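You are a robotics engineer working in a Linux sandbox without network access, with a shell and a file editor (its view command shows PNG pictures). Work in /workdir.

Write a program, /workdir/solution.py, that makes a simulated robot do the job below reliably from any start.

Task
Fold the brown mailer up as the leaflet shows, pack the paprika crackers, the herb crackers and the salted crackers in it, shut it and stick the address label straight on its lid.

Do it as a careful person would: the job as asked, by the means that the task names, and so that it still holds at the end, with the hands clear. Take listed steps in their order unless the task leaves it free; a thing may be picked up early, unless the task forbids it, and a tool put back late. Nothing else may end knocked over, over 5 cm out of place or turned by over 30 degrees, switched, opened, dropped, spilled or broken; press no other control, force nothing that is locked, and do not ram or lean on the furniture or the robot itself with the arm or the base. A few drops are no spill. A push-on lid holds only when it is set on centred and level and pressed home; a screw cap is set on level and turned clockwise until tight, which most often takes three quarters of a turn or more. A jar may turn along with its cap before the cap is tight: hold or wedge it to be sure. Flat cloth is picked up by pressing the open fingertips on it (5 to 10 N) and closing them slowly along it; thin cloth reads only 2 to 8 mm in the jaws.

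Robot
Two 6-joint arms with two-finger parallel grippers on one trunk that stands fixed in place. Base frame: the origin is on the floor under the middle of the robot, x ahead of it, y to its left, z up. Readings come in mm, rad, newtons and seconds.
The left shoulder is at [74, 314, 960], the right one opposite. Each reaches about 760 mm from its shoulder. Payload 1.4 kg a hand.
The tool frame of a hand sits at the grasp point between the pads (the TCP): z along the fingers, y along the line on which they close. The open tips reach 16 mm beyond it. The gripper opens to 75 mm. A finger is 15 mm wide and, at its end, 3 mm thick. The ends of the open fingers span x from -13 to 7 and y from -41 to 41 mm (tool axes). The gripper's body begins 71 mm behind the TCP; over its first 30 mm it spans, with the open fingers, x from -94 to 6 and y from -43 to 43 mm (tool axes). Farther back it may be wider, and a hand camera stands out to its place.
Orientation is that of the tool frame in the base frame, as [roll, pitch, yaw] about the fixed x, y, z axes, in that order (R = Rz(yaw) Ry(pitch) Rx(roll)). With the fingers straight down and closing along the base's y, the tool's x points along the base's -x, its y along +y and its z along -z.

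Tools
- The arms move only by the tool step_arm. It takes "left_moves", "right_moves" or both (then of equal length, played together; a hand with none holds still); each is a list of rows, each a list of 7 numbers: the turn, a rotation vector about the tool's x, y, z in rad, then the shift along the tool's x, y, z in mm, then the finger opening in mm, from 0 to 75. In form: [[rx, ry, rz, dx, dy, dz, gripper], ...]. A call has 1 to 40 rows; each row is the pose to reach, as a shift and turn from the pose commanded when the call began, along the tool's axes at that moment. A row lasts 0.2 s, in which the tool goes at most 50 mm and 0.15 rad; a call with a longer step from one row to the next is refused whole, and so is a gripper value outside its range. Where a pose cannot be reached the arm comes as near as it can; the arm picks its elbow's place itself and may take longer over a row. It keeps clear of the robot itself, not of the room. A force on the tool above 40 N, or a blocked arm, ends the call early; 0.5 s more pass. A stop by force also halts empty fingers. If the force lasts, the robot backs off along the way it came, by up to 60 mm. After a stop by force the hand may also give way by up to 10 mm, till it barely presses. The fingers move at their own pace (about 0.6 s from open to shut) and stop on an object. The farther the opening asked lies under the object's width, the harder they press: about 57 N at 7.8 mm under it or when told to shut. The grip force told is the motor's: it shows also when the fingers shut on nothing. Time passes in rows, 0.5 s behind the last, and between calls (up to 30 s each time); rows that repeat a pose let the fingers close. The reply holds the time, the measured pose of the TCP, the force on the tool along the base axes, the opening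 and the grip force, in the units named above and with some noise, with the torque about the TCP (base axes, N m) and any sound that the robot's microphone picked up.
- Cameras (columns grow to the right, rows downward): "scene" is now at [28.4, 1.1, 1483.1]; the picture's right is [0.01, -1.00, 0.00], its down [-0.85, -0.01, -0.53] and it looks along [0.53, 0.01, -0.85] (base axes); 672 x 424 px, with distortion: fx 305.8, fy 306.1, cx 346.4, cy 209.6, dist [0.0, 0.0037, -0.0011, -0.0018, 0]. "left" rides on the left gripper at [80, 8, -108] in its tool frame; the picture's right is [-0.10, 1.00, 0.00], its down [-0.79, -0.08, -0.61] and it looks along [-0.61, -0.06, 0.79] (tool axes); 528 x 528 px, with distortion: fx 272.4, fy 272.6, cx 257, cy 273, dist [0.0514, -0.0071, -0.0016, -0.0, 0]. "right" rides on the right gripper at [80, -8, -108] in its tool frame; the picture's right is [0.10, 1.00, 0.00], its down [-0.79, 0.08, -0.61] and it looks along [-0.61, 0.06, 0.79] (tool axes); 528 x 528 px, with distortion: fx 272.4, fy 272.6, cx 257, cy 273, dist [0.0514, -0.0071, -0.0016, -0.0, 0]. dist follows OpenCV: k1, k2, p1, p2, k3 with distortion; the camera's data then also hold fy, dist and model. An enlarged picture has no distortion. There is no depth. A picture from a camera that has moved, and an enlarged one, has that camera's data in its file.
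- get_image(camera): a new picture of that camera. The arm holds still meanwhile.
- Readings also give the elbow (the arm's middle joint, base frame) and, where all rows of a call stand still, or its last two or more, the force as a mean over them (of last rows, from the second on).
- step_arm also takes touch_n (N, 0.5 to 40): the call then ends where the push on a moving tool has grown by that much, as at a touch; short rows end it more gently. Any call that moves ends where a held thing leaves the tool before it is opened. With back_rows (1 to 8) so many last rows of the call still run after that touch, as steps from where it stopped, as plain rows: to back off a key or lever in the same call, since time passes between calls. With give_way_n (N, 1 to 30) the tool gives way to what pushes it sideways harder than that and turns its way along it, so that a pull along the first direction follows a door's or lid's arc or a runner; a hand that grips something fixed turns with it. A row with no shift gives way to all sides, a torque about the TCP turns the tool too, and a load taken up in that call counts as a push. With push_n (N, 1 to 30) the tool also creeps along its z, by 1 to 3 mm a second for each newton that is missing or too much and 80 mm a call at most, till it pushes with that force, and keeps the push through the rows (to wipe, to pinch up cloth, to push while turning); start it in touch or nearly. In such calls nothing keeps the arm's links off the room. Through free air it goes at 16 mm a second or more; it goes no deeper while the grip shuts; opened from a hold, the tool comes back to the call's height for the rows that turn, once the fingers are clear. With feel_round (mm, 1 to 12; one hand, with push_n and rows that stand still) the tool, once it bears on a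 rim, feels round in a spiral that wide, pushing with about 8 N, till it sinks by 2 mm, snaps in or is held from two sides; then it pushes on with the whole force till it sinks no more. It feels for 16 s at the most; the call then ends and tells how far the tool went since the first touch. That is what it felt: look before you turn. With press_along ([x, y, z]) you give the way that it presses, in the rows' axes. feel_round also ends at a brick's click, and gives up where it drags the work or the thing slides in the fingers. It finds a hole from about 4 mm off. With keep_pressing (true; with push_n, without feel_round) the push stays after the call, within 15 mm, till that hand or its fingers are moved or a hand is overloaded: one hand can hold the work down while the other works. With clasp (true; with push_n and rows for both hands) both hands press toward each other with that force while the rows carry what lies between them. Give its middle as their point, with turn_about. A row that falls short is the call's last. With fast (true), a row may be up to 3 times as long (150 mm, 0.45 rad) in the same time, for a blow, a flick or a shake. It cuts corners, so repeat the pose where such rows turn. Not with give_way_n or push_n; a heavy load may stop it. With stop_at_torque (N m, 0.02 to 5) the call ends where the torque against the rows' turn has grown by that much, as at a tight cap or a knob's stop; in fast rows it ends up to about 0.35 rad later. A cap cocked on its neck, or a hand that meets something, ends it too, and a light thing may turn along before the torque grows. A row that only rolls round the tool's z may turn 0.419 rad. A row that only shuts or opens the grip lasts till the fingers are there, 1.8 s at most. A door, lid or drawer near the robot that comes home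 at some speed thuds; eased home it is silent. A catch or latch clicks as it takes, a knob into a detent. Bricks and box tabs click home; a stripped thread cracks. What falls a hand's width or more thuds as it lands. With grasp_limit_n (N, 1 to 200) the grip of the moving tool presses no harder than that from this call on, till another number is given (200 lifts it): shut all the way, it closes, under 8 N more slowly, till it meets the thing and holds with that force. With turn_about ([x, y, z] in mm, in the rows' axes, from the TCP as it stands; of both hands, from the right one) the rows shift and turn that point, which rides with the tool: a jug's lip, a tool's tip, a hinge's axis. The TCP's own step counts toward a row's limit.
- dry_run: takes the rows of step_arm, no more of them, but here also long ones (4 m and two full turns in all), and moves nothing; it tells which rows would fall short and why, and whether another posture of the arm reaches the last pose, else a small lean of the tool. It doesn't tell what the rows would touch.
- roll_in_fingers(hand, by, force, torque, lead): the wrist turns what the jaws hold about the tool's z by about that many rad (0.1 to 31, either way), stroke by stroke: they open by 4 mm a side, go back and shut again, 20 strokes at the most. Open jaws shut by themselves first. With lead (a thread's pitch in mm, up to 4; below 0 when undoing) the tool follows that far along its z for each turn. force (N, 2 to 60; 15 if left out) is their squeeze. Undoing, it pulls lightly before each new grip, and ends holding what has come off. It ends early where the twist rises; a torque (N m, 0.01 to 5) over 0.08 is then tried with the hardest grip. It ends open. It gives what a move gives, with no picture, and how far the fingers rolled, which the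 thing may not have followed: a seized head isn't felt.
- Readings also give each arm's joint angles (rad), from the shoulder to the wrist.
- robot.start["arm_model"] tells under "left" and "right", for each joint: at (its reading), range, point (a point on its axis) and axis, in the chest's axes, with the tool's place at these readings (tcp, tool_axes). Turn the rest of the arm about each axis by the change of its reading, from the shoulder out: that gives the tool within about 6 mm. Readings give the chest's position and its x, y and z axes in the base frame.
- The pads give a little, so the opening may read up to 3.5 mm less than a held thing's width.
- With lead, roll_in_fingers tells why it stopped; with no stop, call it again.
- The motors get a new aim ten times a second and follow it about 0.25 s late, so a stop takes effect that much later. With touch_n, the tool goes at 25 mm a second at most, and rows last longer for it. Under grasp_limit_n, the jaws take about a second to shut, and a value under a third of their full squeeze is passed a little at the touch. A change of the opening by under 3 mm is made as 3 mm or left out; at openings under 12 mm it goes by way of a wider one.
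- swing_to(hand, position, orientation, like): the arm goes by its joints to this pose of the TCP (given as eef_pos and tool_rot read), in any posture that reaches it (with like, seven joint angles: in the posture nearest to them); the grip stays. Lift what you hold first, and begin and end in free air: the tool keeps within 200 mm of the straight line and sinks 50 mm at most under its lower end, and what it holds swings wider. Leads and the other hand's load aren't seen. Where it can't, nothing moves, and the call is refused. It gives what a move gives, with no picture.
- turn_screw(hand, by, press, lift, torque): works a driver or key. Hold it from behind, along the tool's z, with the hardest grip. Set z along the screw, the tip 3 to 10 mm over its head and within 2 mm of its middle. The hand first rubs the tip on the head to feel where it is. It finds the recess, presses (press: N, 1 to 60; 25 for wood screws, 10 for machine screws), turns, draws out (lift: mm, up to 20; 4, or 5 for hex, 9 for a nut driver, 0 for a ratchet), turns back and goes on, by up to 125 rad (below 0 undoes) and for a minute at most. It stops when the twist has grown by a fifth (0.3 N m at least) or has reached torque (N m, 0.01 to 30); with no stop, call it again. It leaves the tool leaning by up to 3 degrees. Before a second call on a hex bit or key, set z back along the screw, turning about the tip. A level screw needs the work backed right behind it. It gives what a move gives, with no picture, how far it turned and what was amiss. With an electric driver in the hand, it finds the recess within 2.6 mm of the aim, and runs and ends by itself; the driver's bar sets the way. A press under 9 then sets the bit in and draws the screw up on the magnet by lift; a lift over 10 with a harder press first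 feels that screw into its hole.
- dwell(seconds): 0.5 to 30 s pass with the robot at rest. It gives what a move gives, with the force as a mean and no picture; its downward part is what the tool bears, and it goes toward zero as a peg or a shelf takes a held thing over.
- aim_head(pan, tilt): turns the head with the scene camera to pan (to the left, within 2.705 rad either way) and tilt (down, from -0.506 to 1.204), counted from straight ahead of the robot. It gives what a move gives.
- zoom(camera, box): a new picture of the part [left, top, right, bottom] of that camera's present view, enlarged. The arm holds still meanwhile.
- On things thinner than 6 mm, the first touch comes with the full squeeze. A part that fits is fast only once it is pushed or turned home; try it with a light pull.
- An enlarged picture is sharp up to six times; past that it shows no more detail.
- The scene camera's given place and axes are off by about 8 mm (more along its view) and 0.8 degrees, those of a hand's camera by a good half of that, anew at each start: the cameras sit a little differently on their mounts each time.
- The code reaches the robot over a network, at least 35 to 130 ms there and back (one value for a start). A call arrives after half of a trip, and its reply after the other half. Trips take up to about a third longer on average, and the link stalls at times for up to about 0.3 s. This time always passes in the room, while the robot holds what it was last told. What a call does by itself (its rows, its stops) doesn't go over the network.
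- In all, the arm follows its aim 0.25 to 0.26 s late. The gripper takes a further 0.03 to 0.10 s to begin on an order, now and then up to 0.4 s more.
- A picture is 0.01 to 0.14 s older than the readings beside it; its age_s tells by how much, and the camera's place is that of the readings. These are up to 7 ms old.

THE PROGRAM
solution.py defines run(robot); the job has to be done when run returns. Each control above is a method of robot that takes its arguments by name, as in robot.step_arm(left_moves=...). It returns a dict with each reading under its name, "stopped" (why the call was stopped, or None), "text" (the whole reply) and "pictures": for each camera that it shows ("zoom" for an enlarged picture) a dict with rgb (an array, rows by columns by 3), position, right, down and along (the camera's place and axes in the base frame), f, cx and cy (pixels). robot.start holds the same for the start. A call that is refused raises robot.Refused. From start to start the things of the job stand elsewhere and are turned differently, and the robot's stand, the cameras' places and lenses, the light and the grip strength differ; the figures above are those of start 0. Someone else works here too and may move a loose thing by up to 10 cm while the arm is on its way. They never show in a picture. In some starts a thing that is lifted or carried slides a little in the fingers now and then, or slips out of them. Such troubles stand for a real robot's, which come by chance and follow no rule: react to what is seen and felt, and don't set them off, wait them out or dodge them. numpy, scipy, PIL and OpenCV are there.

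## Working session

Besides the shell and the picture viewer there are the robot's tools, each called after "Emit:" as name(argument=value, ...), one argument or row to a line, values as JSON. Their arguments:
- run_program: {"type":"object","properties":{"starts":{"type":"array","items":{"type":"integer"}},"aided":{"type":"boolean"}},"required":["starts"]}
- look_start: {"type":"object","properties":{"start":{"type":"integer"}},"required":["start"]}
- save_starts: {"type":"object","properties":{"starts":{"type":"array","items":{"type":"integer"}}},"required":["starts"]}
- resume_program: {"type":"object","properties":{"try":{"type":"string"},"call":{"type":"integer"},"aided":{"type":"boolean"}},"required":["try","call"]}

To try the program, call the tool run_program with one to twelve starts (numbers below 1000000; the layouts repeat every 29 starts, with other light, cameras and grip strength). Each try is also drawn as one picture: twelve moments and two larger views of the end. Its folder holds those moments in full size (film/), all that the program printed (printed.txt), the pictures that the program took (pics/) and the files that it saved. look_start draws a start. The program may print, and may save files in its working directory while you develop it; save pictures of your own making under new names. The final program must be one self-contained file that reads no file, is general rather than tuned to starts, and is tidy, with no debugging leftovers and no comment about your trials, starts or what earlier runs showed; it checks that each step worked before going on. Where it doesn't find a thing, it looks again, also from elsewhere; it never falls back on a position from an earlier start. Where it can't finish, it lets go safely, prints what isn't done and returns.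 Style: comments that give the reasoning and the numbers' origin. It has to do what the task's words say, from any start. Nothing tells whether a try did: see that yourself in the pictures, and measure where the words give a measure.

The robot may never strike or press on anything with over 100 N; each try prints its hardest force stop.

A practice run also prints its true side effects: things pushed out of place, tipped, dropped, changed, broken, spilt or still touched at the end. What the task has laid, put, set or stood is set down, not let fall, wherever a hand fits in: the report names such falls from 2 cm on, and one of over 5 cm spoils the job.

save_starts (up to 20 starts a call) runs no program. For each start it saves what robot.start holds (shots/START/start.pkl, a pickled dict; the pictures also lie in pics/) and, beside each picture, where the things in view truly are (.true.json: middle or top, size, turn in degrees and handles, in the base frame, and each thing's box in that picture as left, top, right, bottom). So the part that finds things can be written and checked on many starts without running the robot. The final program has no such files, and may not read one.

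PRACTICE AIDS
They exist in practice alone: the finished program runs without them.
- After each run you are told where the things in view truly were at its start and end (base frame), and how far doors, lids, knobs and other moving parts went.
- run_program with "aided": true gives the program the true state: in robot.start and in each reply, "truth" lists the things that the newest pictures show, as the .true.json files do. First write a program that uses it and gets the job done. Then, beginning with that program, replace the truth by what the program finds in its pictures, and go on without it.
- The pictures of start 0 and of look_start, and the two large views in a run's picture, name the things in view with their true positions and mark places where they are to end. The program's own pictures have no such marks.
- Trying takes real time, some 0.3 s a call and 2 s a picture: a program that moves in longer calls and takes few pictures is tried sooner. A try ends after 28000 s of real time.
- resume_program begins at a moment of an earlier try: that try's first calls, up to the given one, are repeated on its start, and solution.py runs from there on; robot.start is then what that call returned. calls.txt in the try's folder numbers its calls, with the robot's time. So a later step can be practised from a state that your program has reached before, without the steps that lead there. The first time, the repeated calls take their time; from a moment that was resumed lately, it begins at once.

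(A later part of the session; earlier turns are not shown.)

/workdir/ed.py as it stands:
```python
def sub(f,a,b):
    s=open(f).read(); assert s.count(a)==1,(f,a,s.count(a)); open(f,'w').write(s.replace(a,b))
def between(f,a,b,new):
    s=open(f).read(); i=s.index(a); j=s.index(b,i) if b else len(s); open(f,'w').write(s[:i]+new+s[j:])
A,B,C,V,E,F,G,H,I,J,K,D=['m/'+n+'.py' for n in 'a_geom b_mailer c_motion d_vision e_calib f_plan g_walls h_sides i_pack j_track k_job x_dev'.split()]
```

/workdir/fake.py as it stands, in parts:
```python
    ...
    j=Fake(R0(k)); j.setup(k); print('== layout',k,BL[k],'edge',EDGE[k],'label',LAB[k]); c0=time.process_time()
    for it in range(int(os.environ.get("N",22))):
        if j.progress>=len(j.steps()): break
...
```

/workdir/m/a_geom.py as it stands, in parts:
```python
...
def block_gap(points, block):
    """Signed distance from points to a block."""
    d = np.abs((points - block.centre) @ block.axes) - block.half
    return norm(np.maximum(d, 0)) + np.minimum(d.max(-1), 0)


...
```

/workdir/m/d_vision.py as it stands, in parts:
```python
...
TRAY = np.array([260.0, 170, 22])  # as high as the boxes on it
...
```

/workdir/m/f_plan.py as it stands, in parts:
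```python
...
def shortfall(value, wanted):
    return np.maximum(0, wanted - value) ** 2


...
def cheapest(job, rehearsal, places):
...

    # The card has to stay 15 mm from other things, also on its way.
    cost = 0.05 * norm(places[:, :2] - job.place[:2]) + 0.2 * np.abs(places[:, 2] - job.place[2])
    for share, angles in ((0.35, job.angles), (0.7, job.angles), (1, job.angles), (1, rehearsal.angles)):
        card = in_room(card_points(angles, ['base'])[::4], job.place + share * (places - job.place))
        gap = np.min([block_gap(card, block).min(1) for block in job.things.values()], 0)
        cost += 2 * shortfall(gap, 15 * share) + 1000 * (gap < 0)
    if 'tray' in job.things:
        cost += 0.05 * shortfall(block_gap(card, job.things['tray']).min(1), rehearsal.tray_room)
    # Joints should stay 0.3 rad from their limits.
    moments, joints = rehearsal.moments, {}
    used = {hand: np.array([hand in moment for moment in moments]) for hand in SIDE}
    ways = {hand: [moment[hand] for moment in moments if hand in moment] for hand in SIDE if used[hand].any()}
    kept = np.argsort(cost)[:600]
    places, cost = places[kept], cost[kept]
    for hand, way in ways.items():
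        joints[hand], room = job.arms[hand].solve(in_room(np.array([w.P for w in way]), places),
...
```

```bash
cd /workdir; python3 - <<'E'
from ed import *
sub(F,"""        cost += 0.05 * shortfall(block_gap(card, job.things['tray']).min(1), rehearsal.tray_room)""",
"""        above_tray = job.things['tray']._replace(half=TRAY / 2 + 300 * Z)
        cost += 0.1 * shortfall(block_gap(card, above_tray).min(1), rehearsal.tray_room)""")
E
sed -i 's/for it in range(int(os.environ.get("N",22)))/for it in range(int(os.environ.get("N",22)))/' fake.py
(python3 -u fake.py 0 2 6 7 5 > f1.txt 2>&1 &  python3 -u fake.py 11 12 13 14 10 > f2.txt 2>&1; wait); cat f1.txt f2.txt | grep "==\|pack\|lid\|total" | cut -c1-200
```

```text
== layout 0 (451, -2, 13) edge 335 label (492, -350, -90)
  pack crack box 1  29s+ 1 ->(440,-76,-20)
  pack crack box 3   7s+ 0 PULL
  fold lid's flaps  93s+ 3 ->(440,-36,0)
  total 558 s + cpu 29
== layout 2 (477, 116, 8) edge 335 label (420, -218, -96)
  pack crack box 1  28s+ 1 ->(450,146,-10)
  pack crack box 3   7s+ 0 PULL
  fold lid's flaps  92s+ 3 [74 r:feeder=11@0] ->(430,16,0)
  total 564 s + cpu 29
== layout 6 (477, 101, 15) edge 335 label (455, -264, -96)
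  pack crack box 1  27s+ 1 ->(430,111,-10)
  pack crack box 3   7s+ 0 PULL
  fold lid's flaps  92s+ 3 [67 r:feeder=11@0] ->(430,-18,0)
  total 561 s + cpu 28
== layout 7 (409, -101, 22) edge 285 label (401, -464, -95)
  pack crack box 1  30s+ 2 ->(370,-61,-5)
  pack crack box 2   8s+ 0 PULL
  pack crack box 3   9s+ 0 PULL
  fold lid's flaps  92s+ 3 ->(430,-31,0)
  total 576 s + cpu 33
== layout 5 (450, -120, 0) edge 285 label (442, -450, -90)
  pack crack box 1  28s+ 2 ->(450,-144,-30)
  fold lid's flaps  93s+ 5 [61 r:j5=0.18@51/92] ->(430,-54,0)
  total 575 s + cpu 39
== layout 11 (387, -7, 13) edge 285 label (411, -412, -89)
  pack crack box 1  28s+ 1 ->(420,-27,0)
  pack crack box 3   8s+ 0 PULL
  fold lid's flaps  92s+ 3 ->(420,-17,0)
  total 560 s + cpu 38
== layout 12 (426, 37, 7) edge 285 label (386, -326, -77)
  pack crack box 1  30s+ 1 ->(390,56,-10)
  pack crack box 2   7s+ 0 PULL
  pack crack box 3   9s+ 0 PULL
  fold lid's flaps  93s+ 3 ->(430,-33,0)
  total 574 s + cpu 32
== layout 13 (455, -81, -6) edge 335 label (481, -458, -88)
  pack crack box 1  29s+ 1 ->(420,-71,-5)
  pack crack box 3   8s+ 0 PULL
  fold lid's flaps  92s+ 3 ->(430,-31,0)
  total 570 s + cpu 28
== layout 14 (468, 118, 5) edge 335 label (422, -237, -91)
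  pack crack box 1  27s+ 1 ->(430,128,-10)
  pack crack box 3   8s+ 0 PULL
  pack crack box 3   9s+ 0 PULL
  fold lid's flaps  92s+ 4 [70 r:feeder=11@0] ->(430,-2,0)
  total 571 s + cpu 32
== layout 10 (350, -6, 4) edge 235 label (378, -371, -82)
  pack crack box 1  28s+ 1 ->(450,14,-15)
  fold lid's flaps  92s+ 4 ->(440,-6,0)
  total 565 s + cpu 43
```

```bash
cd /workdir && ls && wc -l m/*.py && cat mk.sh
```

```text
cache
cache.py
cal1.py
cal2.py
calout.pkl
cals.pkl
dbg.py
dump.py
e1.py
e2.py
e3.py
ed.py
ev.py
ev.sh
f1.txt
f2.txt
fake.py
fake2.py
fixes.pkl
id1.py
id2.py
id3.py
kin.py
ld.py
lg.sh
log.txt
m
m_081
m_083
m_084
m_085
m_085pre
mk.sh
mont.py
ov.py
pics
pr.py
probe.py
q1.py
q2.py
q3.py
q4.py
q5.py
q6.py
rect.py
rep.py
runs
s1.py
s10.py
s11.py
s12.py
s13.py
s2.py
s3.py
s4.py
s5.py
s6.py
s7.py
s8.py
s9.py
seg.sh
sh.sh
shots
solution.py
src
start0
t1.py
t10.py
t11.py
t12.py
t13.py
t14.py
t14b.py
t15.py
t2.py
t3.py
t4.py
t5.py
t6.py
t7.py
t8.py
t9.py
tr.py
vw.py
   227 m/a_geom.py
    99 m/b_mailer.py
   380 m/c_motion.py
   167 m/d_vision.py
   176 m/e_calib.py
   140 m/f_plan.py
   254 m/g_walls.py
   267 m/h_sides.py
   374 m/i_pack.py
   197 m/j_track.py
   308 m/k_job.py
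    29 m/x_collect.py
   156 m/x_dev.py
  2774 total
# usage: bash mk.sh "dict(...)"  -> dev build; no argument -> final build
cd /workdir
if [ -z "$1" ]; then cat m/[a-w]_*.py > solution.py; else (cat m/[a-w]_*.py; echo "CFG=$1"; cat m/x_dev.py) > solution.py; fi
python3 -c "exec(open('solution.py').read())" && wc -l solution.py
```

```bash
cd /workdir && cat m/a_geom.py m/b_mailer.py m/c_motion.py
```

```text
"""Fold the brown mailer, pack the three cracker boxes, shut it and label it.

The arms are soft and their readings are a few degrees off, so the program first
calibrates both arms and all cameras against the flat blank, whose shape it knows.
From then on it follows the mailer by fitting a folding model to enlarged scene
pictures, and gives every move in the mailer's own frame. Creased card springs back
by about half of its furthest fold, so most creases are bent well past their goal.

Units are mm, newtons and degrees; joint angles are in rad.
"""
import re
from collections import namedtuple
from contextlib import suppress
from functools import partial

import cv2
import numpy as np
from scipy.optimize import least_squares
from scipy.sparse.csgraph import dijkstra
from scipy.spatial.transform import Rotation


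class Trouble(Exception):
    """A step did not work out; the hands let go and it may be tried again."""


# ------------------------------------------------------------------ geometry

X, Y, Z = np.eye(3)
SIDE = {'left': 1, 'right': -1}
DOWN = np.diag([-1.0, 1.0, -1.0])  # fingers down, closing along y, camera toward the robot


def other(hand):
    return 'left' if hand == 'right' else 'right'


def sin(deg):
    return np.sin(np.radians(deg))


def cos(deg):
    return np.cos(np.radians(deg))


def norm(v):
    return np.linalg.norm(v, axis=-1)


def unit(v):
    v = np.asarray(v, float)
    return v / norm(v)[..., None]


def transposed(R):
    return np.swapaxes(R, -1, -2)


def exp_rot(v):
    """Matrices of rotation vectors (rad)."""
    v = np.asarray(v, float)
    return Rotation.from_rotvec(v.reshape(-1, 3)).as_matrix().reshape(v.shape[:-1] + (3, 3))


def log_rot(R):
    """Rotation vectors (rad) of matrices."""
    return Rotation.from_matrix(R.reshape(-1, 3, 3)).as_rotvec().reshape(R.shape[:-1])


def rot(axis, deg):
    return exp_rot(unit(axis) * np.radians(deg)[..., None])


def frame(z, y):
    """Tool axes with the fingers along z, closing as nearly along y as they can."""
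    z = unit(z)
    x = unit(np.cross(y, z))
    return np.stack([x, np.cross(z, x), z], -1)


def apply(R, v):
    return (R @ v[..., None])[..., 0]


def leaning(toward, tilt, spin):
    """Fingers down, spun about the vertical, the hand then leant over toward an azimuth."""
    return rot(Z, toward) @ rot(Y, tilt) @ rot(Z, spin - toward) @ DOWN


def grid(*values):
    """All combinations of the values, one a row."""
    return np.stack(np.meshgrid(*values), -1).reshape(-1, len(values)).astype(float)


def newton_step(misses, size, scale, firm=0):
    """One Gauss-Newton step on `misses`, which takes a batch of steps. Misses far beyond `scale` count
    for little, but for the last `firm` ones. Returns the step, the misses left, and the normal matrix."""
    batch = misses(np.vstack([np.zeros(size), 0.01 * np.eye(size)]))
    slopes, step = (batch[1:] - batch[0]).T / 0.01, np.zeros(size)
    scale = np.r_[np.full(len(slopes) - firm, scale), np.full(firm, np.inf)]
    for _ in range(6):
        weighted = slopes.T / (1 + ((batch[0] + slopes @ step) / scale) ** 2)
        step = -np.linalg.solve(weighted @ slopes, weighted @ batch[0])
    return step, batch[0] + slopes @ step, weighted @ slopes


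# A block is an obstacle: its middle, its axes and its half sizes.
Block = namedtuple('Block', 'centre axes half')


def block_gap(points, block):
    """Signed distance from points to a block."""
    d = np.abs((points - block.centre) @ block.axes) - block.half
    return norm(np.maximum(d, 0)) + np.minimum(d.max(-1), 0)


# ------------------------------------------------------------------ the arms

# Link sizes and joint ranges are those of robot.start["arm_model"]. The joints are
# counted alike on both sides: yaw, shoulder, elbow, wrist pitch, wrist yaw, roll.
# The program's own tool point is the middle between the fingertips, 16 mm past the TCP.
TIP = 16.0
UPPER_ARM, FOREARM, WRIST, HAND = 264.0, np.array([245.0, 0, 60]), 74.0, np.array([44.0, 0, 166.3 + TIP])
AHEAD = np.array([[0, 0, 1.0], [0, 1, 0], [-1, 0, 0]])
LOWEST = np.array([-2.5, -1.54, -1.535, -1.536, -1.536, -2.06])
HIGHEST = np.array([2.5, 2.06, 1.48, 1.536, 1.536, 2.06])
TRUNK = Block(np.array([0, 0, 500.0]), np.eye(3), np.array([166, 700, 360.0]))  # the arms refuse to enter it


def shoulder(side):
    return np.array([60, 300.0 * side, 960])


def forward(side, q):
    """Fingertip point, tool axes, and a point and an axis of each joint."""
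    q = np.asarray(q, float)
    R0 = exp_rot(Z * q[..., 0:1])
    R1 = R0 @ exp_rot(Y * q[..., 1:2])
    R2 = R1 @ exp_rot(Y * q[..., 2:3])
    R3 = R2 @ exp_rot(Y * q[..., 3:4])
    R = R3 @ exp_rot(Z * q[..., 4:5]) @ exp_rot(X * q[..., 5:6]) @ AHEAD
    p1 = shoulder(side) + 20 * R0[..., 0]
    p2 = p1 + UPPER_ARM * R1[..., 2]
    p3 = p2 + R2 @ FOREARM
    p4 = p3 + WRIST * R3[..., 0]
    points = np.stack([p1 - 20 * R0[..., 0], p1, p2, p3, p4, p4], -2)
    axes = np.stack([R0[..., 2], R0[..., 1], R0[..., 1], R0[..., 1], R3[..., 2], R[..., 2]], -2)
    return p4 + R @ HAND, R, points, axes


def inverse(side, P, R):
    """Joint angles for a fingertip pose, and how far (rad) they stay from the nearest limit."""
    W = P - R @ HAND - shoulder(side)
    yaw = np.arctan2(W[..., 1], W[..., 0])
    L = exp_rot(-Z * yaw[..., None]) @ R
    pitch = (np.arctan2(-L[..., 2, 2], L[..., 0, 2]) + 1.8) % (2 * np.pi) - 1.8
    swing = np.arcsin(np.clip(L[..., 1, 2], -1, 1))
    T = exp_rot(-Z * swing[..., None]) @ exp_rot(-Y * pitch[..., None]) @ L
    out = np.hypot(W[..., 0], W[..., 1]) - 20 - WRIST * np.cos(pitch)
    up = W[..., 2] + WRIST * np.sin(pitch)
    fore = norm(FOREARM)
    stretch = (out ** 2 + up ** 2 - UPPER_ARM ** 2 - fore ** 2) / (2 * UPPER_ARM * fore)
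    bend = np.arccos(np.clip(stretch, -1, 1))
    lift = np.arctan2(out, up) - np.arctan2(fore * np.sin(bend), UPPER_ARM + fore * np.cos(bend))
    elbow = bend - np.arctan2(FOREARM[0], FOREARM[2])
    q = np.stack([yaw, lift, elbow, pitch - lift - elbow, swing, np.arctan2(T[..., 2, 1], T[..., 1, 1])], -1)
    room = np.minimum(q - LOWEST, HIGHEST - q).min(-1)
    return q, np.minimum(room, np.minimum(bend - 0.3, (0.98 - stretch) * 5))  # a straight elbow is a limit too


def robot_joints(side, q):
    """The seven angles by which the robot itself names this posture."""
    return [-side * q[0], q[1], 0.0, q[2] + np.pi / 2, q[3], np.pi / 2 + side * q[4], -side * q[5]]


def weight_torque(side, q):
    """Torque (N m) of the arm's own weight on each joint, from rough link masses."""
    P, R, points, axes = forward(side, q)
    middles = np.concatenate([(points[..., 1:4, :] + points[..., 2:5, :]) / 2, points[..., 4:5, :],
                              (P + R @ [-44, 0, -101])[..., None, :]], -2)
    borne = np.triu(np.ones((6, 5)), -1) * [1.5, 1.0, 0.45, 0.4, 0.7]
    lever = borne @ middles - borne.sum(1)[:, None] * points
    return (np.cross(lever, -9.81e-3 * Z) * axes).sum(-1)


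# The hand as points and balls (x, y, z, radius) from the fingertips, measured in the scene
# camera's pictures. A finger is a wedge that widens toward -x; its y counts from the pad.
FINGER = np.array([(7, 0, z, 0) for z in np.linspace(0, -71, 6)]
                  + [(-6, 0, 0, 0), (-25, 0, -24, 0), (-47, 0, -46, 0), (-68, 0, -64, 0), (-94, 0, -73, 0),
                     (7, 3, 0, 0), (-6, 3, 0, 0), (7, 4.5, -15, 0), (-15, 4.5, -12, 0), (7, 6.5, -30, 0),
                     (-30, 6.5, -30, 0), (7, 15, -51, 0), (-52, 15, -51, 0)]
                  + [(x, 25, -72, 0) for x in np.linspace(7, -94, 5)], float)
PALM = np.array([(x, y, -95, 9) for x in (-86, -65, -44, -23, -2) for y in (-37, -12, 12, 37)]
                + [(-44, 0, z, 30) for z in (-126, -151, -176, -201)]
                + [(x, 0, -136, 8) for x in (0, 20, 40, 60)] + [(80, 0, -128, 14)], float)
RADII = np.r_[np.zeros(2 * len(FINGER)), PALM[:, 3], 33, 33, 34, 34, [40] * 5]
FEW = np.r_[0, 5, 10, 20, 23, len(FINGER) + np.array([0, 5, 10, 20, 23]), 2 * len(FINGER):len(RADII)]
NEAR_TIP = np.r_[np.tile(norm(FINGER[:, :3]) < 35, 2), np.zeros(len(RADII) - 2 * len(FINGER), bool)]


def arm_balls(side, q, opening):
    """Middles of the balls (see RADII) that make up fingers, palm, wrist and forearm."""
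    P, R, points, axes = forward(side, q)
    finger = FINGER[:, :3] + Y * np.asarray(opening)[..., None, None] / 2
    palm = np.broadcast_to(PALM[:, :3], finger.shape[:-2] + (len(PALM), 3))
    hand = P[..., None, :] + np.concatenate([finger, finger * [1, -1, 1], palm], -2) @ transposed(R)
    elbow, bend, wrist = (points[..., k, :] for k in (2, 3, 4))
    arm = ([wrist + axes[..., 4, :] * k for k in (47, 70)] + [bend, (bend + wrist) / 2]
           + [bend + (elbow - bend) * k for k in (0.12, 0.3, 0.5, 0.7, 1)])
    return np.concatenate([hand, np.stack(arm, -2)], -2)


def hand_gap(P, R, opening, points):
    """Rough distance from a hand to the nearest of some points; each part is cut out by planes."""
    local = ((points - P[..., None, :]) @ R).astype(np.float32)
    x, y, z = local[..., 0], np.abs(local[..., 1]), local[..., 2]
    out = y - opening / 2
    parts = [(-out, z, -46 - z, x - 7, (-x - 6) * 0.746 + z * 0.665, (out - 3) * 0.98 + z * 0.2),  # finger's end
             (-out, z + 46, -87 - z, x - 7, -x - 95, (-x - 47) * 0.5 + (z + 46) * 0.867, out - 25,
              (out - 13) * 0.9 + (z + 46) * 0.43),  # finger's root
             (x - 7, -x - 95, y - 46, z + 87, -104 - z),  # rail
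             (np.hypot(x + 44, y) - 30, z + 104, -215 - z),  # motor
             (np.abs(x - 80) - 15, y - 22, np.abs(z + 124) - 16),  # camera
             (x - 70, -x - 15, y - 9, np.abs(z + 136) - 8)]  # its stem
    return np.min([np.maximum.reduce(part) for part in parts], 0).min(-1)


# ------------------------------------------------------------------ the mailer

# The mailer's frame: origin on the table under the middle of the base, x toward the lid,
# y to the left. All sizes were measured in pictures of the flat blank.
CARD = 2.8  # thickness; the creases lie in the card's middle plane
WALL_X, SIDE_Y, LID_X, TUCK_X = 56.5, 98.2, 114.5, 223.7  # where the main creases run on the blank

# A panel hangs on its parent by a crease through `crease`, and lies in direction `away` from it.
Panel = namedtuple('Panel', 'parent crease away outline')


def rectangle(x0, x1, y0, y1):
    return [(x0, y0), (x1, y0), (x1, y1), (x0, y1)]


def with_mirror(half):
    return half + [(x, -y) for x, y in half[::-1] if y]


def make_panels():
    panels = {
        'base': Panel(None, None, None, rectangle(-WALL_X, WALL_X, -SIDE_Y, SIDE_Y)),
        'front': Panel('base', (-WALL_X, 0), (-1, 0), with_mirror(
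            [(-WALL_X, 95.5), (-114, 95.5), (-114, 10.5), (-108.6, 9), (-104.9, 5.2), (-103.5, 0)])),
        'back': Panel('base', (WALL_X, 0), (1, 0), rectangle(WALL_X, LID_X, -95.5, 95.5)),
        'lid': Panel('back', (LID_X, 0), (1, 0), rectangle(LID_X, TUCK_X, -87.7, 87.7)),
        'tuck': Panel('lid', (TUCK_X, 0), (1, 0), with_mirror(
            [(TUCK_X, -82.2), (254.5, -82.2), (262.5, -80.6), (269.3, -76), (273.9, -69.2), (275.5, -61)]))}
    ear = [(59.3, 94.8), (112, 94.8), (110.3, 123.4), (96.3, 147.7), (62.8, 147.7), (59.3, 144.5)]
    inner = [(-53.5, 163), (53.5, 163), (50.8, 219.6), (40.5, 219.6), (38.5, 222.5), (20, 222.5), (18, 219.6),
             (-18, 219.6), (-20, 222.5), (-38.5, 222.5), (-40.5, 219.6), (-50.8, 219.6)]
    wing = [(117, 86), (217.2, 86), (200.3, 136.1), (163.5, 136.1), (147.8, 126.4), (131.3, 113.3), (123.5, 105),
            (117, 96)]
    for hand, s in SIDE.items():
        for name, parent, crease, outline, flip in (
                ('front ear', 'front', 94.8, ear, -1), ('back ear', 'back', 94.8, ear, 1),
                ('outer', 'base', SIDE_Y, rectangle(-58, 58, SIDE_Y, 156.3), 1),
                ('top', hand + ' outer', 156.3, rectangle(-54, 54, 156.3, 163), 1),
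                ('inner', hand + ' top', 163, inner, 1), ('wing', 'lid', 86, wing, 1)):
            panels[f'{hand} {name}'] = Panel(parent, (0, s * crease), (0, s),
                                             [(flip * x, s * y) for x, y in outline][::flip * s])
    return panels


PANELS = make_panels()  # outlines run anticlockwise
BLANK = np.array(with_mirror([
    (-103.5, 0), (-104.9, 5.2), (-108.6, 9), (-114, 10.5), (-114, 95.5), (-112, 96), (-110.3, 123.4),
    (-96.3, 147.7), (-62.8, 147.7), (-59.3, 144.5), (-58, 144.5), (-58, 157.3), (-53.5, 157.3), (-50.8, 219.6),
    (-40.5, 219.6), (-38.5, 222.5), (-20, 222.5), (-18, 219.6), (18, 219.6), (20, 222.5), (38.5, 222.5),
    (40.5, 219.6), (50.8, 219.6), (53.5, 157.3), (58, 157.3), (58, 144.5), (59.3, 144.5), (62.8, 147.7),
    (96.3, 147.7), (110.3, 123.4), (112, 96), (117, 96), (119.5, 99), (123.5, 105), (131.3, 113.3),
    (147.8, 126.4), (163.5, 136.1), (200.3, 136.1), (217.2, 87.7), (223.7, 87.7), (223.7, 82.2), (254.5, 82.2),
    (262.5, 80.6), (269.3, 76), (273.9, 69.2), (275.5, 61)]))[::-1]


def folded(angles):
    """For each panel the turn and shift that take its flat points (x, y, 0) to the mailer's frame."""
    tipped = rot(Y, angles.get('base', 0.0))  # the base's own angle tips it up about the back crease
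    poses = {'base': (tipped, np.array([WALL_X, 0, CARD / 2]) - WALL_X * tipped[..., 0])}
    for name, panel in PANELS.items():
        if panel.parent:
            R, t = poses[panel.parent]
            crease = np.array([*panel.crease, 0.0])
            turn = rot([panel.away[1], -panel.away[0], 0], angles.get(name, 0.0))
            poses[name] = R @ turn, t + apply(R, crease - turn @ crease)
    return poses


def edge_points(outline, step):
    """Points along the longer edges of an outline, clear of its corners, with their outward normals."""
    points, normals = [], []
    outline = np.asarray(outline, float)
    for a, b in zip(outline, np.roll(outline, -1, 0)):
        length = norm(b - a)
        if length >= 7:
            count, along = max(1, int((length - 4) / step)), (b - a) / length
            points += [[*(a + along * (2 + (length - 4) * (k + 0.5) / count)), 0] for k in range(count)]
            normals += [[along[1], -along[0], 0]] * count
    return np.array(points), np.array(normals)


def cover(outline):
    """Points on and in an outline, dense enough that no finger passes between them."""
    outline = np.array(outline, np.float32)
    low, high = outline.min(0), outline.max(0)
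    rim = [np.linspace(a, b, int(norm(b - a) / 7) + 1, endpoint=False)
           for a, b in zip(outline, np.roll(outline, -1, 0))]
    inside = [(x, y) for x in np.arange(low[0] + 7, high[0] - 3, 14) for y in np.arange(low[1] + 7, high[1] - 3, 14)
              if cv2.pointPolygonTest(outline, (float(x), float(y)), False) > 0]
    return np.pad(np.vstack(rim + inside), ((0, 0), (0, 1)))


COVER = {name: cover(panel.outline) for name, panel in PANELS.items()}


def card_points(angles, skip=()):
    return np.vstack([COVER[name] @ R.T + t for name, (R, t) in folded(angles).items() if name not in skip])
< truncated lines 325-407 >
...lass Arm:
    def __init__(self, side):
        self.side = side
        self.offset, self.sag, self.shift, self.tilt = np.zeros(6), np.zeros(6), np.zeros(3), np.eye(3)  # calibrated
        self.row = None  # the last row played
        self.burden = None  # the loose thing that the hand carries
        self.lost = False  # a stop has reset the robot's command, so it is known only roughly

    @property
    def parked(self):
        return np.abs(self.row.q - park_joints(self.side)).max() < 0.1

    def error(self, q):
        """True joint angles less those read."""
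        return self.offset + self.sag * weight_torque(self.side, q)

    def to_room(self, points):
        """The arm's foot sits a little off its stated place."""
        return (points - shoulder(self.side)) @ self.tilt.T + shoulder(self.side) + self.shift

    def pose(self, q):
        P, R, _, _ = forward(self.side, q)
        return self.to_room(P), self.tilt @ R

    def balls(self, q, opening):
        return self.to_room(arm_balls(self.side, q, opening))

    def solve(self, P, R):
        foot = shoulder(self.side)
        return inverse(self.side, (P - self.shift - foot) @ self.tilt + foot, self.tilt.T @ R)

    def rest_at(self, command, opening):
        self.row = Row(command, command + self.error(command), opening, np.zeros(6), NO_LOAD)

    def deflection(self, q, wrench):
        """How far the joints give way while the fingertips put this force and moment on something."""
        P, _, points, axes = forward(self.side, q)
        torque = apply(np.cross(axes, P[..., None, :] - points), wrench[..., :3]) / 1000 + apply(axes, wrench[..., 3:])
        return torque / STIFFNESS

    def trunk_gap(self, q, opening, wrench):
        """The robot guards its trunk against the commanded pose, which under load lies well beyond the true one."""
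        command = q - self.error(q) + self.deflection(q, wrench)
        return (block_gap(arm_balls(self.side, command, opening), TRUNK) - RADII).min(-1)

    def rows_to(self, last, q, opening, drag, load=NO_LOAD, wrench=NO_LOAD):
        """Rows that end truly at q; the command leads by friction and by the wrench's deflection."""
        lead = (FRICTION + BACKLASH) * drag + self.deflection(q, wrench) - self.error(q)
        command = np.clip(q + lead, LOWEST + 0.005, HIGHEST - 0.005)
        return [Row(c, q, opening, drag, load) for c in joint_steps(self.side, last.command, command)]

    def joints_for(self, P, R):
        """Inverse kinematics that, at a joint's limit, keeps the point and gives up a little of the turn."""
        q, room = self.solve(P, R)
        if room < 0.07:
            def miss(joints):
                there, axes = self.pose(joints)
                return np.r_[there - P, 30 * log_rot(axes @ R.T)]
            low, high = LOWEST + [0, 0, 0.5, 0, 0, 0] + 0.06, HIGHEST - 0.06
            fit = least_squares(miss, np.clip(q, low + 1e-3, high - 1e-3), bounds=(low, high), max_nfev=15)
            if norm(fit.fun[:3]) > 4 or norm(fit.fun[3:]) > 30 * np.radians(14):
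                raise Trouble('a pose is out of reach')
            q = fit.x
        return q


class Hands:
    """Both arms, moved in the frame of the mailer, and the room that they have to keep clear of."""

    def __init__(self, robot):
        self.robot, self.reply = robot, robot.start
        self.arms = {hand: Arm(side) for hand, side in SIDE.items()}
        for hand, arm in self.arms.items():
            arm.rest_at(self.reading(hand), self.width(hand))
        self.table_z, self.edge_x = TABLE_Z, 0.0
        self.things = {}  # obstacles, as blocks
        self.angles = dict.fromkeys(PANELS, 0.0)
        self.place = np.zeros(3)  # x, y and turn of the mailer
        self.holds = dict.fromkeys(SIDE)  # the panel that each hand grips
        self.heard = ''
        self.margin = 0.0  # extra distance to keep from the trunk

    @property
    def origin(self):
        return np.array([*self.place[:2], self.table_z])

    @property
    def axes(self):
        return rot(Z, self.place[2])

    @property
    def edge_line(self):
        """A point of the table's edge and its direction, in the mailer's frame."""
        return self.axes[0] * (self.edge_x - self.place[0]), self.axes[1]

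    def card(self):
        return card_points(self.angles)

    def reading(self, hand):
        R = Rotation.from_euler('xyz', self.reply[hand + '_tool_rot']).as_matrix()
        return read_joints(SIDE[hand], self.reply[hand + '_eef_pos'], R)

    def width(self, hand):
        return self.reply[hand + '_grip_width']

    def aim(self, hand):
        """The waypoint that the hand was last sent to, without its load."""
        arm = self.arms[hand]
        return self.waypoint(hand, arm.row.q, arm.row.opening)

    def waypoint(self, hand, q, opening):
        P, R = self.arms[hand].pose(q)
        return at(self.axes.T @ (P - self.origin), self.axes.T @ R, opening)

    def joints_for(self, hand, way):
        return self.arms[hand].joints_for(self.origin + self.axes @ way.P, self.axes @ way.R)

    def rows_along(self, hand, ways, step, turn):
        arm = self.arms[hand]
        rows, last = [arm.row], self.aim(hand)._replace(load=arm.row.load)
        for way in ways:
            way = filled(way, last)
            twist = log_rot(last.R.T @ way.R)
            count = int(np.ceil(max(1, norm(way.P - last.P) / step, norm(twist) / turn,
                                    norm(way.load[:3] - last.load[:3]) / 5)))
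            for k in np.arange(1, count + 1) / count:
                q = self.joints_for(hand, at(last.P + k * (way.P - last.P), last.R @ exp_rot(k * twist)))
                drag = np.clip(rows[-1].drag + (q - rows[-1].q) / np.radians(0.08), -1, 1)
                load = last.load + k * (way.load - last.load)
                rows += arm.rows_to(rows[-1], q, way.opening, drag, load, (load.reshape(2, 3) @ self.axes.T).ravel())
            last = way
        return rows[1:]

    def go(self, ways, step=35, turn=0.11, **options):
        """Straight lines through each hand's waypoints, at most `step` mm and `turn` rad a row."""
        self.play({hand: self.rows_along(hand, way, step, turn) for hand, way in ways.items()}, **options)

    def play(self, rows, **options):
        """Play rows for one hand or both, in as many calls as it takes."""
        stops = 0
        while rows:
            count = max(len(r) for r in rows.values())
            rows = {hand: r + r[-1:] * (count - len(r)) for hand, r in rows.items()}
            idle = {hand: [arm.row] for hand, arm in self.arms.items() if hand not in rows}
            done = self.send({hand: r[:40] for hand, r in rows.items()}, options)
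            rows = {hand: r[done:] for hand, r in rows.items() if r[done:]}
            if self.reply['stopped']:
                stops += 1
                if stops > 4:
                    raise Trouble('the move keeps being stopped')
                # After a harmless stop the hands take up their commands again, also one that only holds the work.
                rows.update({hand: r for hand, r in idle.items() if r[0].load.any()})
                for hand, (first, *rest) in rows.items():
                    lead_in = joint_steps(SIDE[hand], self.arms[hand].row.command, first.command)
                    rows[hand] = [first._replace(command=c) for c in lead_in] + rest

    def send(self, rows, options):
        """One call of step_arm; returns how many of the rows were played."""
        moves = {}
        for hand, part in rows.items():
            P, R = tcp_poses(SIDE[hand], np.array([row.command for row in [self.arms[hand].row] + part]))
            moves[hand + '_moves'] = np.c_[log_rot(R[0].T @ R[1:]), (P[1:] - P[0]) @ R[0],
                                           np.clip([row.opening for row in part], 0, 75)].tolist()
        try:
            self.reply = self.robot.step_arm(**moves, **options)
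        except self.robot.Refused as refusal:
            raise Trouble(f'a move was refused: {refusal}')
        self.heard += ' '.join(line for line in self.reply['text'].split('\n') if line.startswith('heard'))
        stop = self.reply['stopped']
        stopped_in = re.search(r'row (\d+)', stop or '')
        done = min(len(part), int(stopped_in[1])) if stopped_in else len(part)
        for hand, part in rows.items():
            self.arms[hand].row = part[done - 1]
        if stop:
            for hand in SIDE:
                self.reset(hand)
            # Card that slides between open fingers is taken for a lost load; that is harmless.
            if 'left the tool' not in stop or any(self.arms[hand].burden for hand in rows):
                raise Trouble(f'the arm was stopped: {stop}')
        elif any('out of reach' in key for key in self.reply):
            self.fell_short([hand for hand in rows if any(f'{hand} hand out of reach' in key for key in self.reply)])
        return done

    def reset(self, hand):
        """The robot has made the hand's present pose its command."""
        self.arms[hand].rest_at(self.reading(hand), self.arms[hand].row.opening)
        self.arms[hand].lost = True

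    def fell_short(self, hands):
        """The robot has held commands back from its trunk or its other arm; by a little, that does no harm."""
        self.margin += 4
        worst = max(map(self.miss, hands), default=0)
        for hand in hands:
            self.arms[hand].lost = True
            if not self.arms[hand].row.load.any():
                self.reset(hand)
        if worst > 15:
            raise Trouble('a pose is out of reach')

    def miss(self, hand):
        """How far the fingertips are from where they were sent."""
        return norm(self.waypoint(hand, self.true_joints(hand), 0).P - self.aim(hand).P)

    def carry(self, hand, place, way=None):
        """Slide the mailer to a new place, by the hand that holds it at this waypoint."""
        way, steps = way or self.aim(hand), np.linspace(self.place - place, 0, 4)[1:]
        self.place = np.array(place)
        self.go({hand: [shifted(turned(way, rot(Z, turn), 0), [x, y, 0] @ self.axes) for x, y, turn in steps]}, 15, 0.05)

    def true_joints(self, hand):
        q = self.reading(hand)
        return q + self.arms[hand].error(q)

    def swing(self, hand, command):
        """An absolute move; after it the robot's command is known exactly again."""
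        arm = self.arms[hand]
        P, R = tcp_poses(arm.side, command)
        try:
            self.reply = self.robot.swing_to(hand=hand, position=P.tolist(), like=robot_joints(arm.side, command),
                                             orientation=Rotation.from_matrix(R).as_euler('xyz').tolist())
        except self.robot.Refused as refusal:
            raise Trouble(f'a swing was refused: {refusal}')
        arm.rest_at(command, arm.row.opening)
        arm.lost = False

    def things_gap(self, balls):
        """Least distance from arm balls to what stands on the table."""
        return (np.min([block_gap(balls, block) for block in self.things.values()], 0) - RADII).min(-1)

    def clearance(self, hand, q, opening, card):
        """Least distance from an arm in postures q to the room, the other arm and points of the card."""
        arm, second = self.arms[hand], self.arms[other(hand)]
        balls, card = arm.balls(q, opening), card @ self.axes.T + self.origin
        table = Block(np.array([self.edge_x + 400, 0, self.table_z - 40]), np.eye(3), np.array([400, 900, 43]))
        gaps = [self.things_gap(balls), (block_gap(balls, TRUNK) - RADII).min(-1) - self.margin,
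                (block_gap(balls, table) - RADII)[..., ~NEAR_TIP].min(-1),  # the fingertips may touch it
                arms_gap(balls, second.balls(second.row.q, second.row.opening)), hand_gap(*arm.pose(q), opening, card),
                (norm(balls[..., -9:, None, :] - card[::5]).min(-1) - RADII[-9:]).min(-1)]  # the forearm
        if arm.burden:
            gaps.append(norm(arm.pose(q)[0][..., None, :] - card).min(-1) - arm.burden.radius)
        return np.min(gaps, 0)

    def find_way(self, hand, goal, opening):
        """Postures that lead to the goal: straight if that is clear, else over a few nearby ones."""
        side, start, card = SIDE[hand], self.arms[hand].row.q, self.card()
        along = np.linspace(0, 1, 14)[:, None]
        direct = self.clearance(hand, start + along * (goal - start), opening, card)
        if direct[1:-1].min() >= min(25, direct[0], direct[-1]) and direct[3:-3].min() > 15:
            return [goal]
        nodes = [start, goal, park_joints(side)]
        for q in (start, goal):
            P, R, _, _ = forward(side, q)
            near = [50 * Z, -60 * R[:, 2], 120 * Z - 30 * R[:, 2], 60 * Z + 70 * side * Y, 90 * Z - 70 * X,
                    200 * Z - 60 * X]
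            joints, room = inverse(side, P + np.array(near), R)
            nodes += list(joints[room > 0.07])
        nodes = np.array(nodes)
        cost = np.zeros((len(nodes), len(nodes)))
        for i, j in zip(*np.triu_indices(len(nodes), 1)):
            q = nodes[i] + along * (nodes[j] - nodes[i])
            gap = self.clearance(hand, q, opening, card[::2])
            length = norm(np.diff(forward(side, q)[0], axis=0)).sum() + 60 * np.abs(nodes[j] - nodes[i]).max()
            cost[i, j] = 20 + length * (1 + np.mean(np.maximum(0, 25 - gap) ** 2) / 15 + 50 * (gap[1:-1].min() < 3))
        onward = dijkstra(cost, directed=False, indices=1, return_predecessors=True)[1]
        way = [onward[0]]
        while way[-1] != 1:
            way.append(onward[way[-1]])
        return nodes[way]

    def transit_rows(self, hand, way):
        arm = self.arms[hand]
        goal = park_joints(arm.side) if way is None else self.joints_for(hand, way)
        opening = arm.row.opening if way is None or way.opening is None else way.opening
        rows = [arm.row]
        postures = self.find_way(hand, goal, max(opening, arm.row.opening))
        for k, q in enumerate(postures):
            rows += arm.rows_to(rows[-1], q, opening if k >= len(postures) - 2 else arm.row.opening,
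                                np.sign(q - rows[-1].q))
        return rows[1:]

    def move(self, hand, way=None):
        """Bring a hand through free air to a waypoint, or with none to its parking place."""
        arm = self.arms[hand]
        self.play({hand: self.transit_rows(hand, way)})
        if arm.lost:
            with suppress(Trouble):  # the next transit tries again
                self.swing(hand, arm.row.command)

    def park(self):
        for hand, arm in self.arms.items():
            if arm.lost or not arm.parked:
                self.move(hand)


def arms_gap(one, two):
    """Distance between two arms, less 10 mm for the corners that their balls leave out."""
    gaps = norm(one[..., FEW, None, :] - two[..., None, FEW, :]) - RADII[FEW, None] - RADII[FEW]
    return gaps.min((-1, -2)) - 10
```

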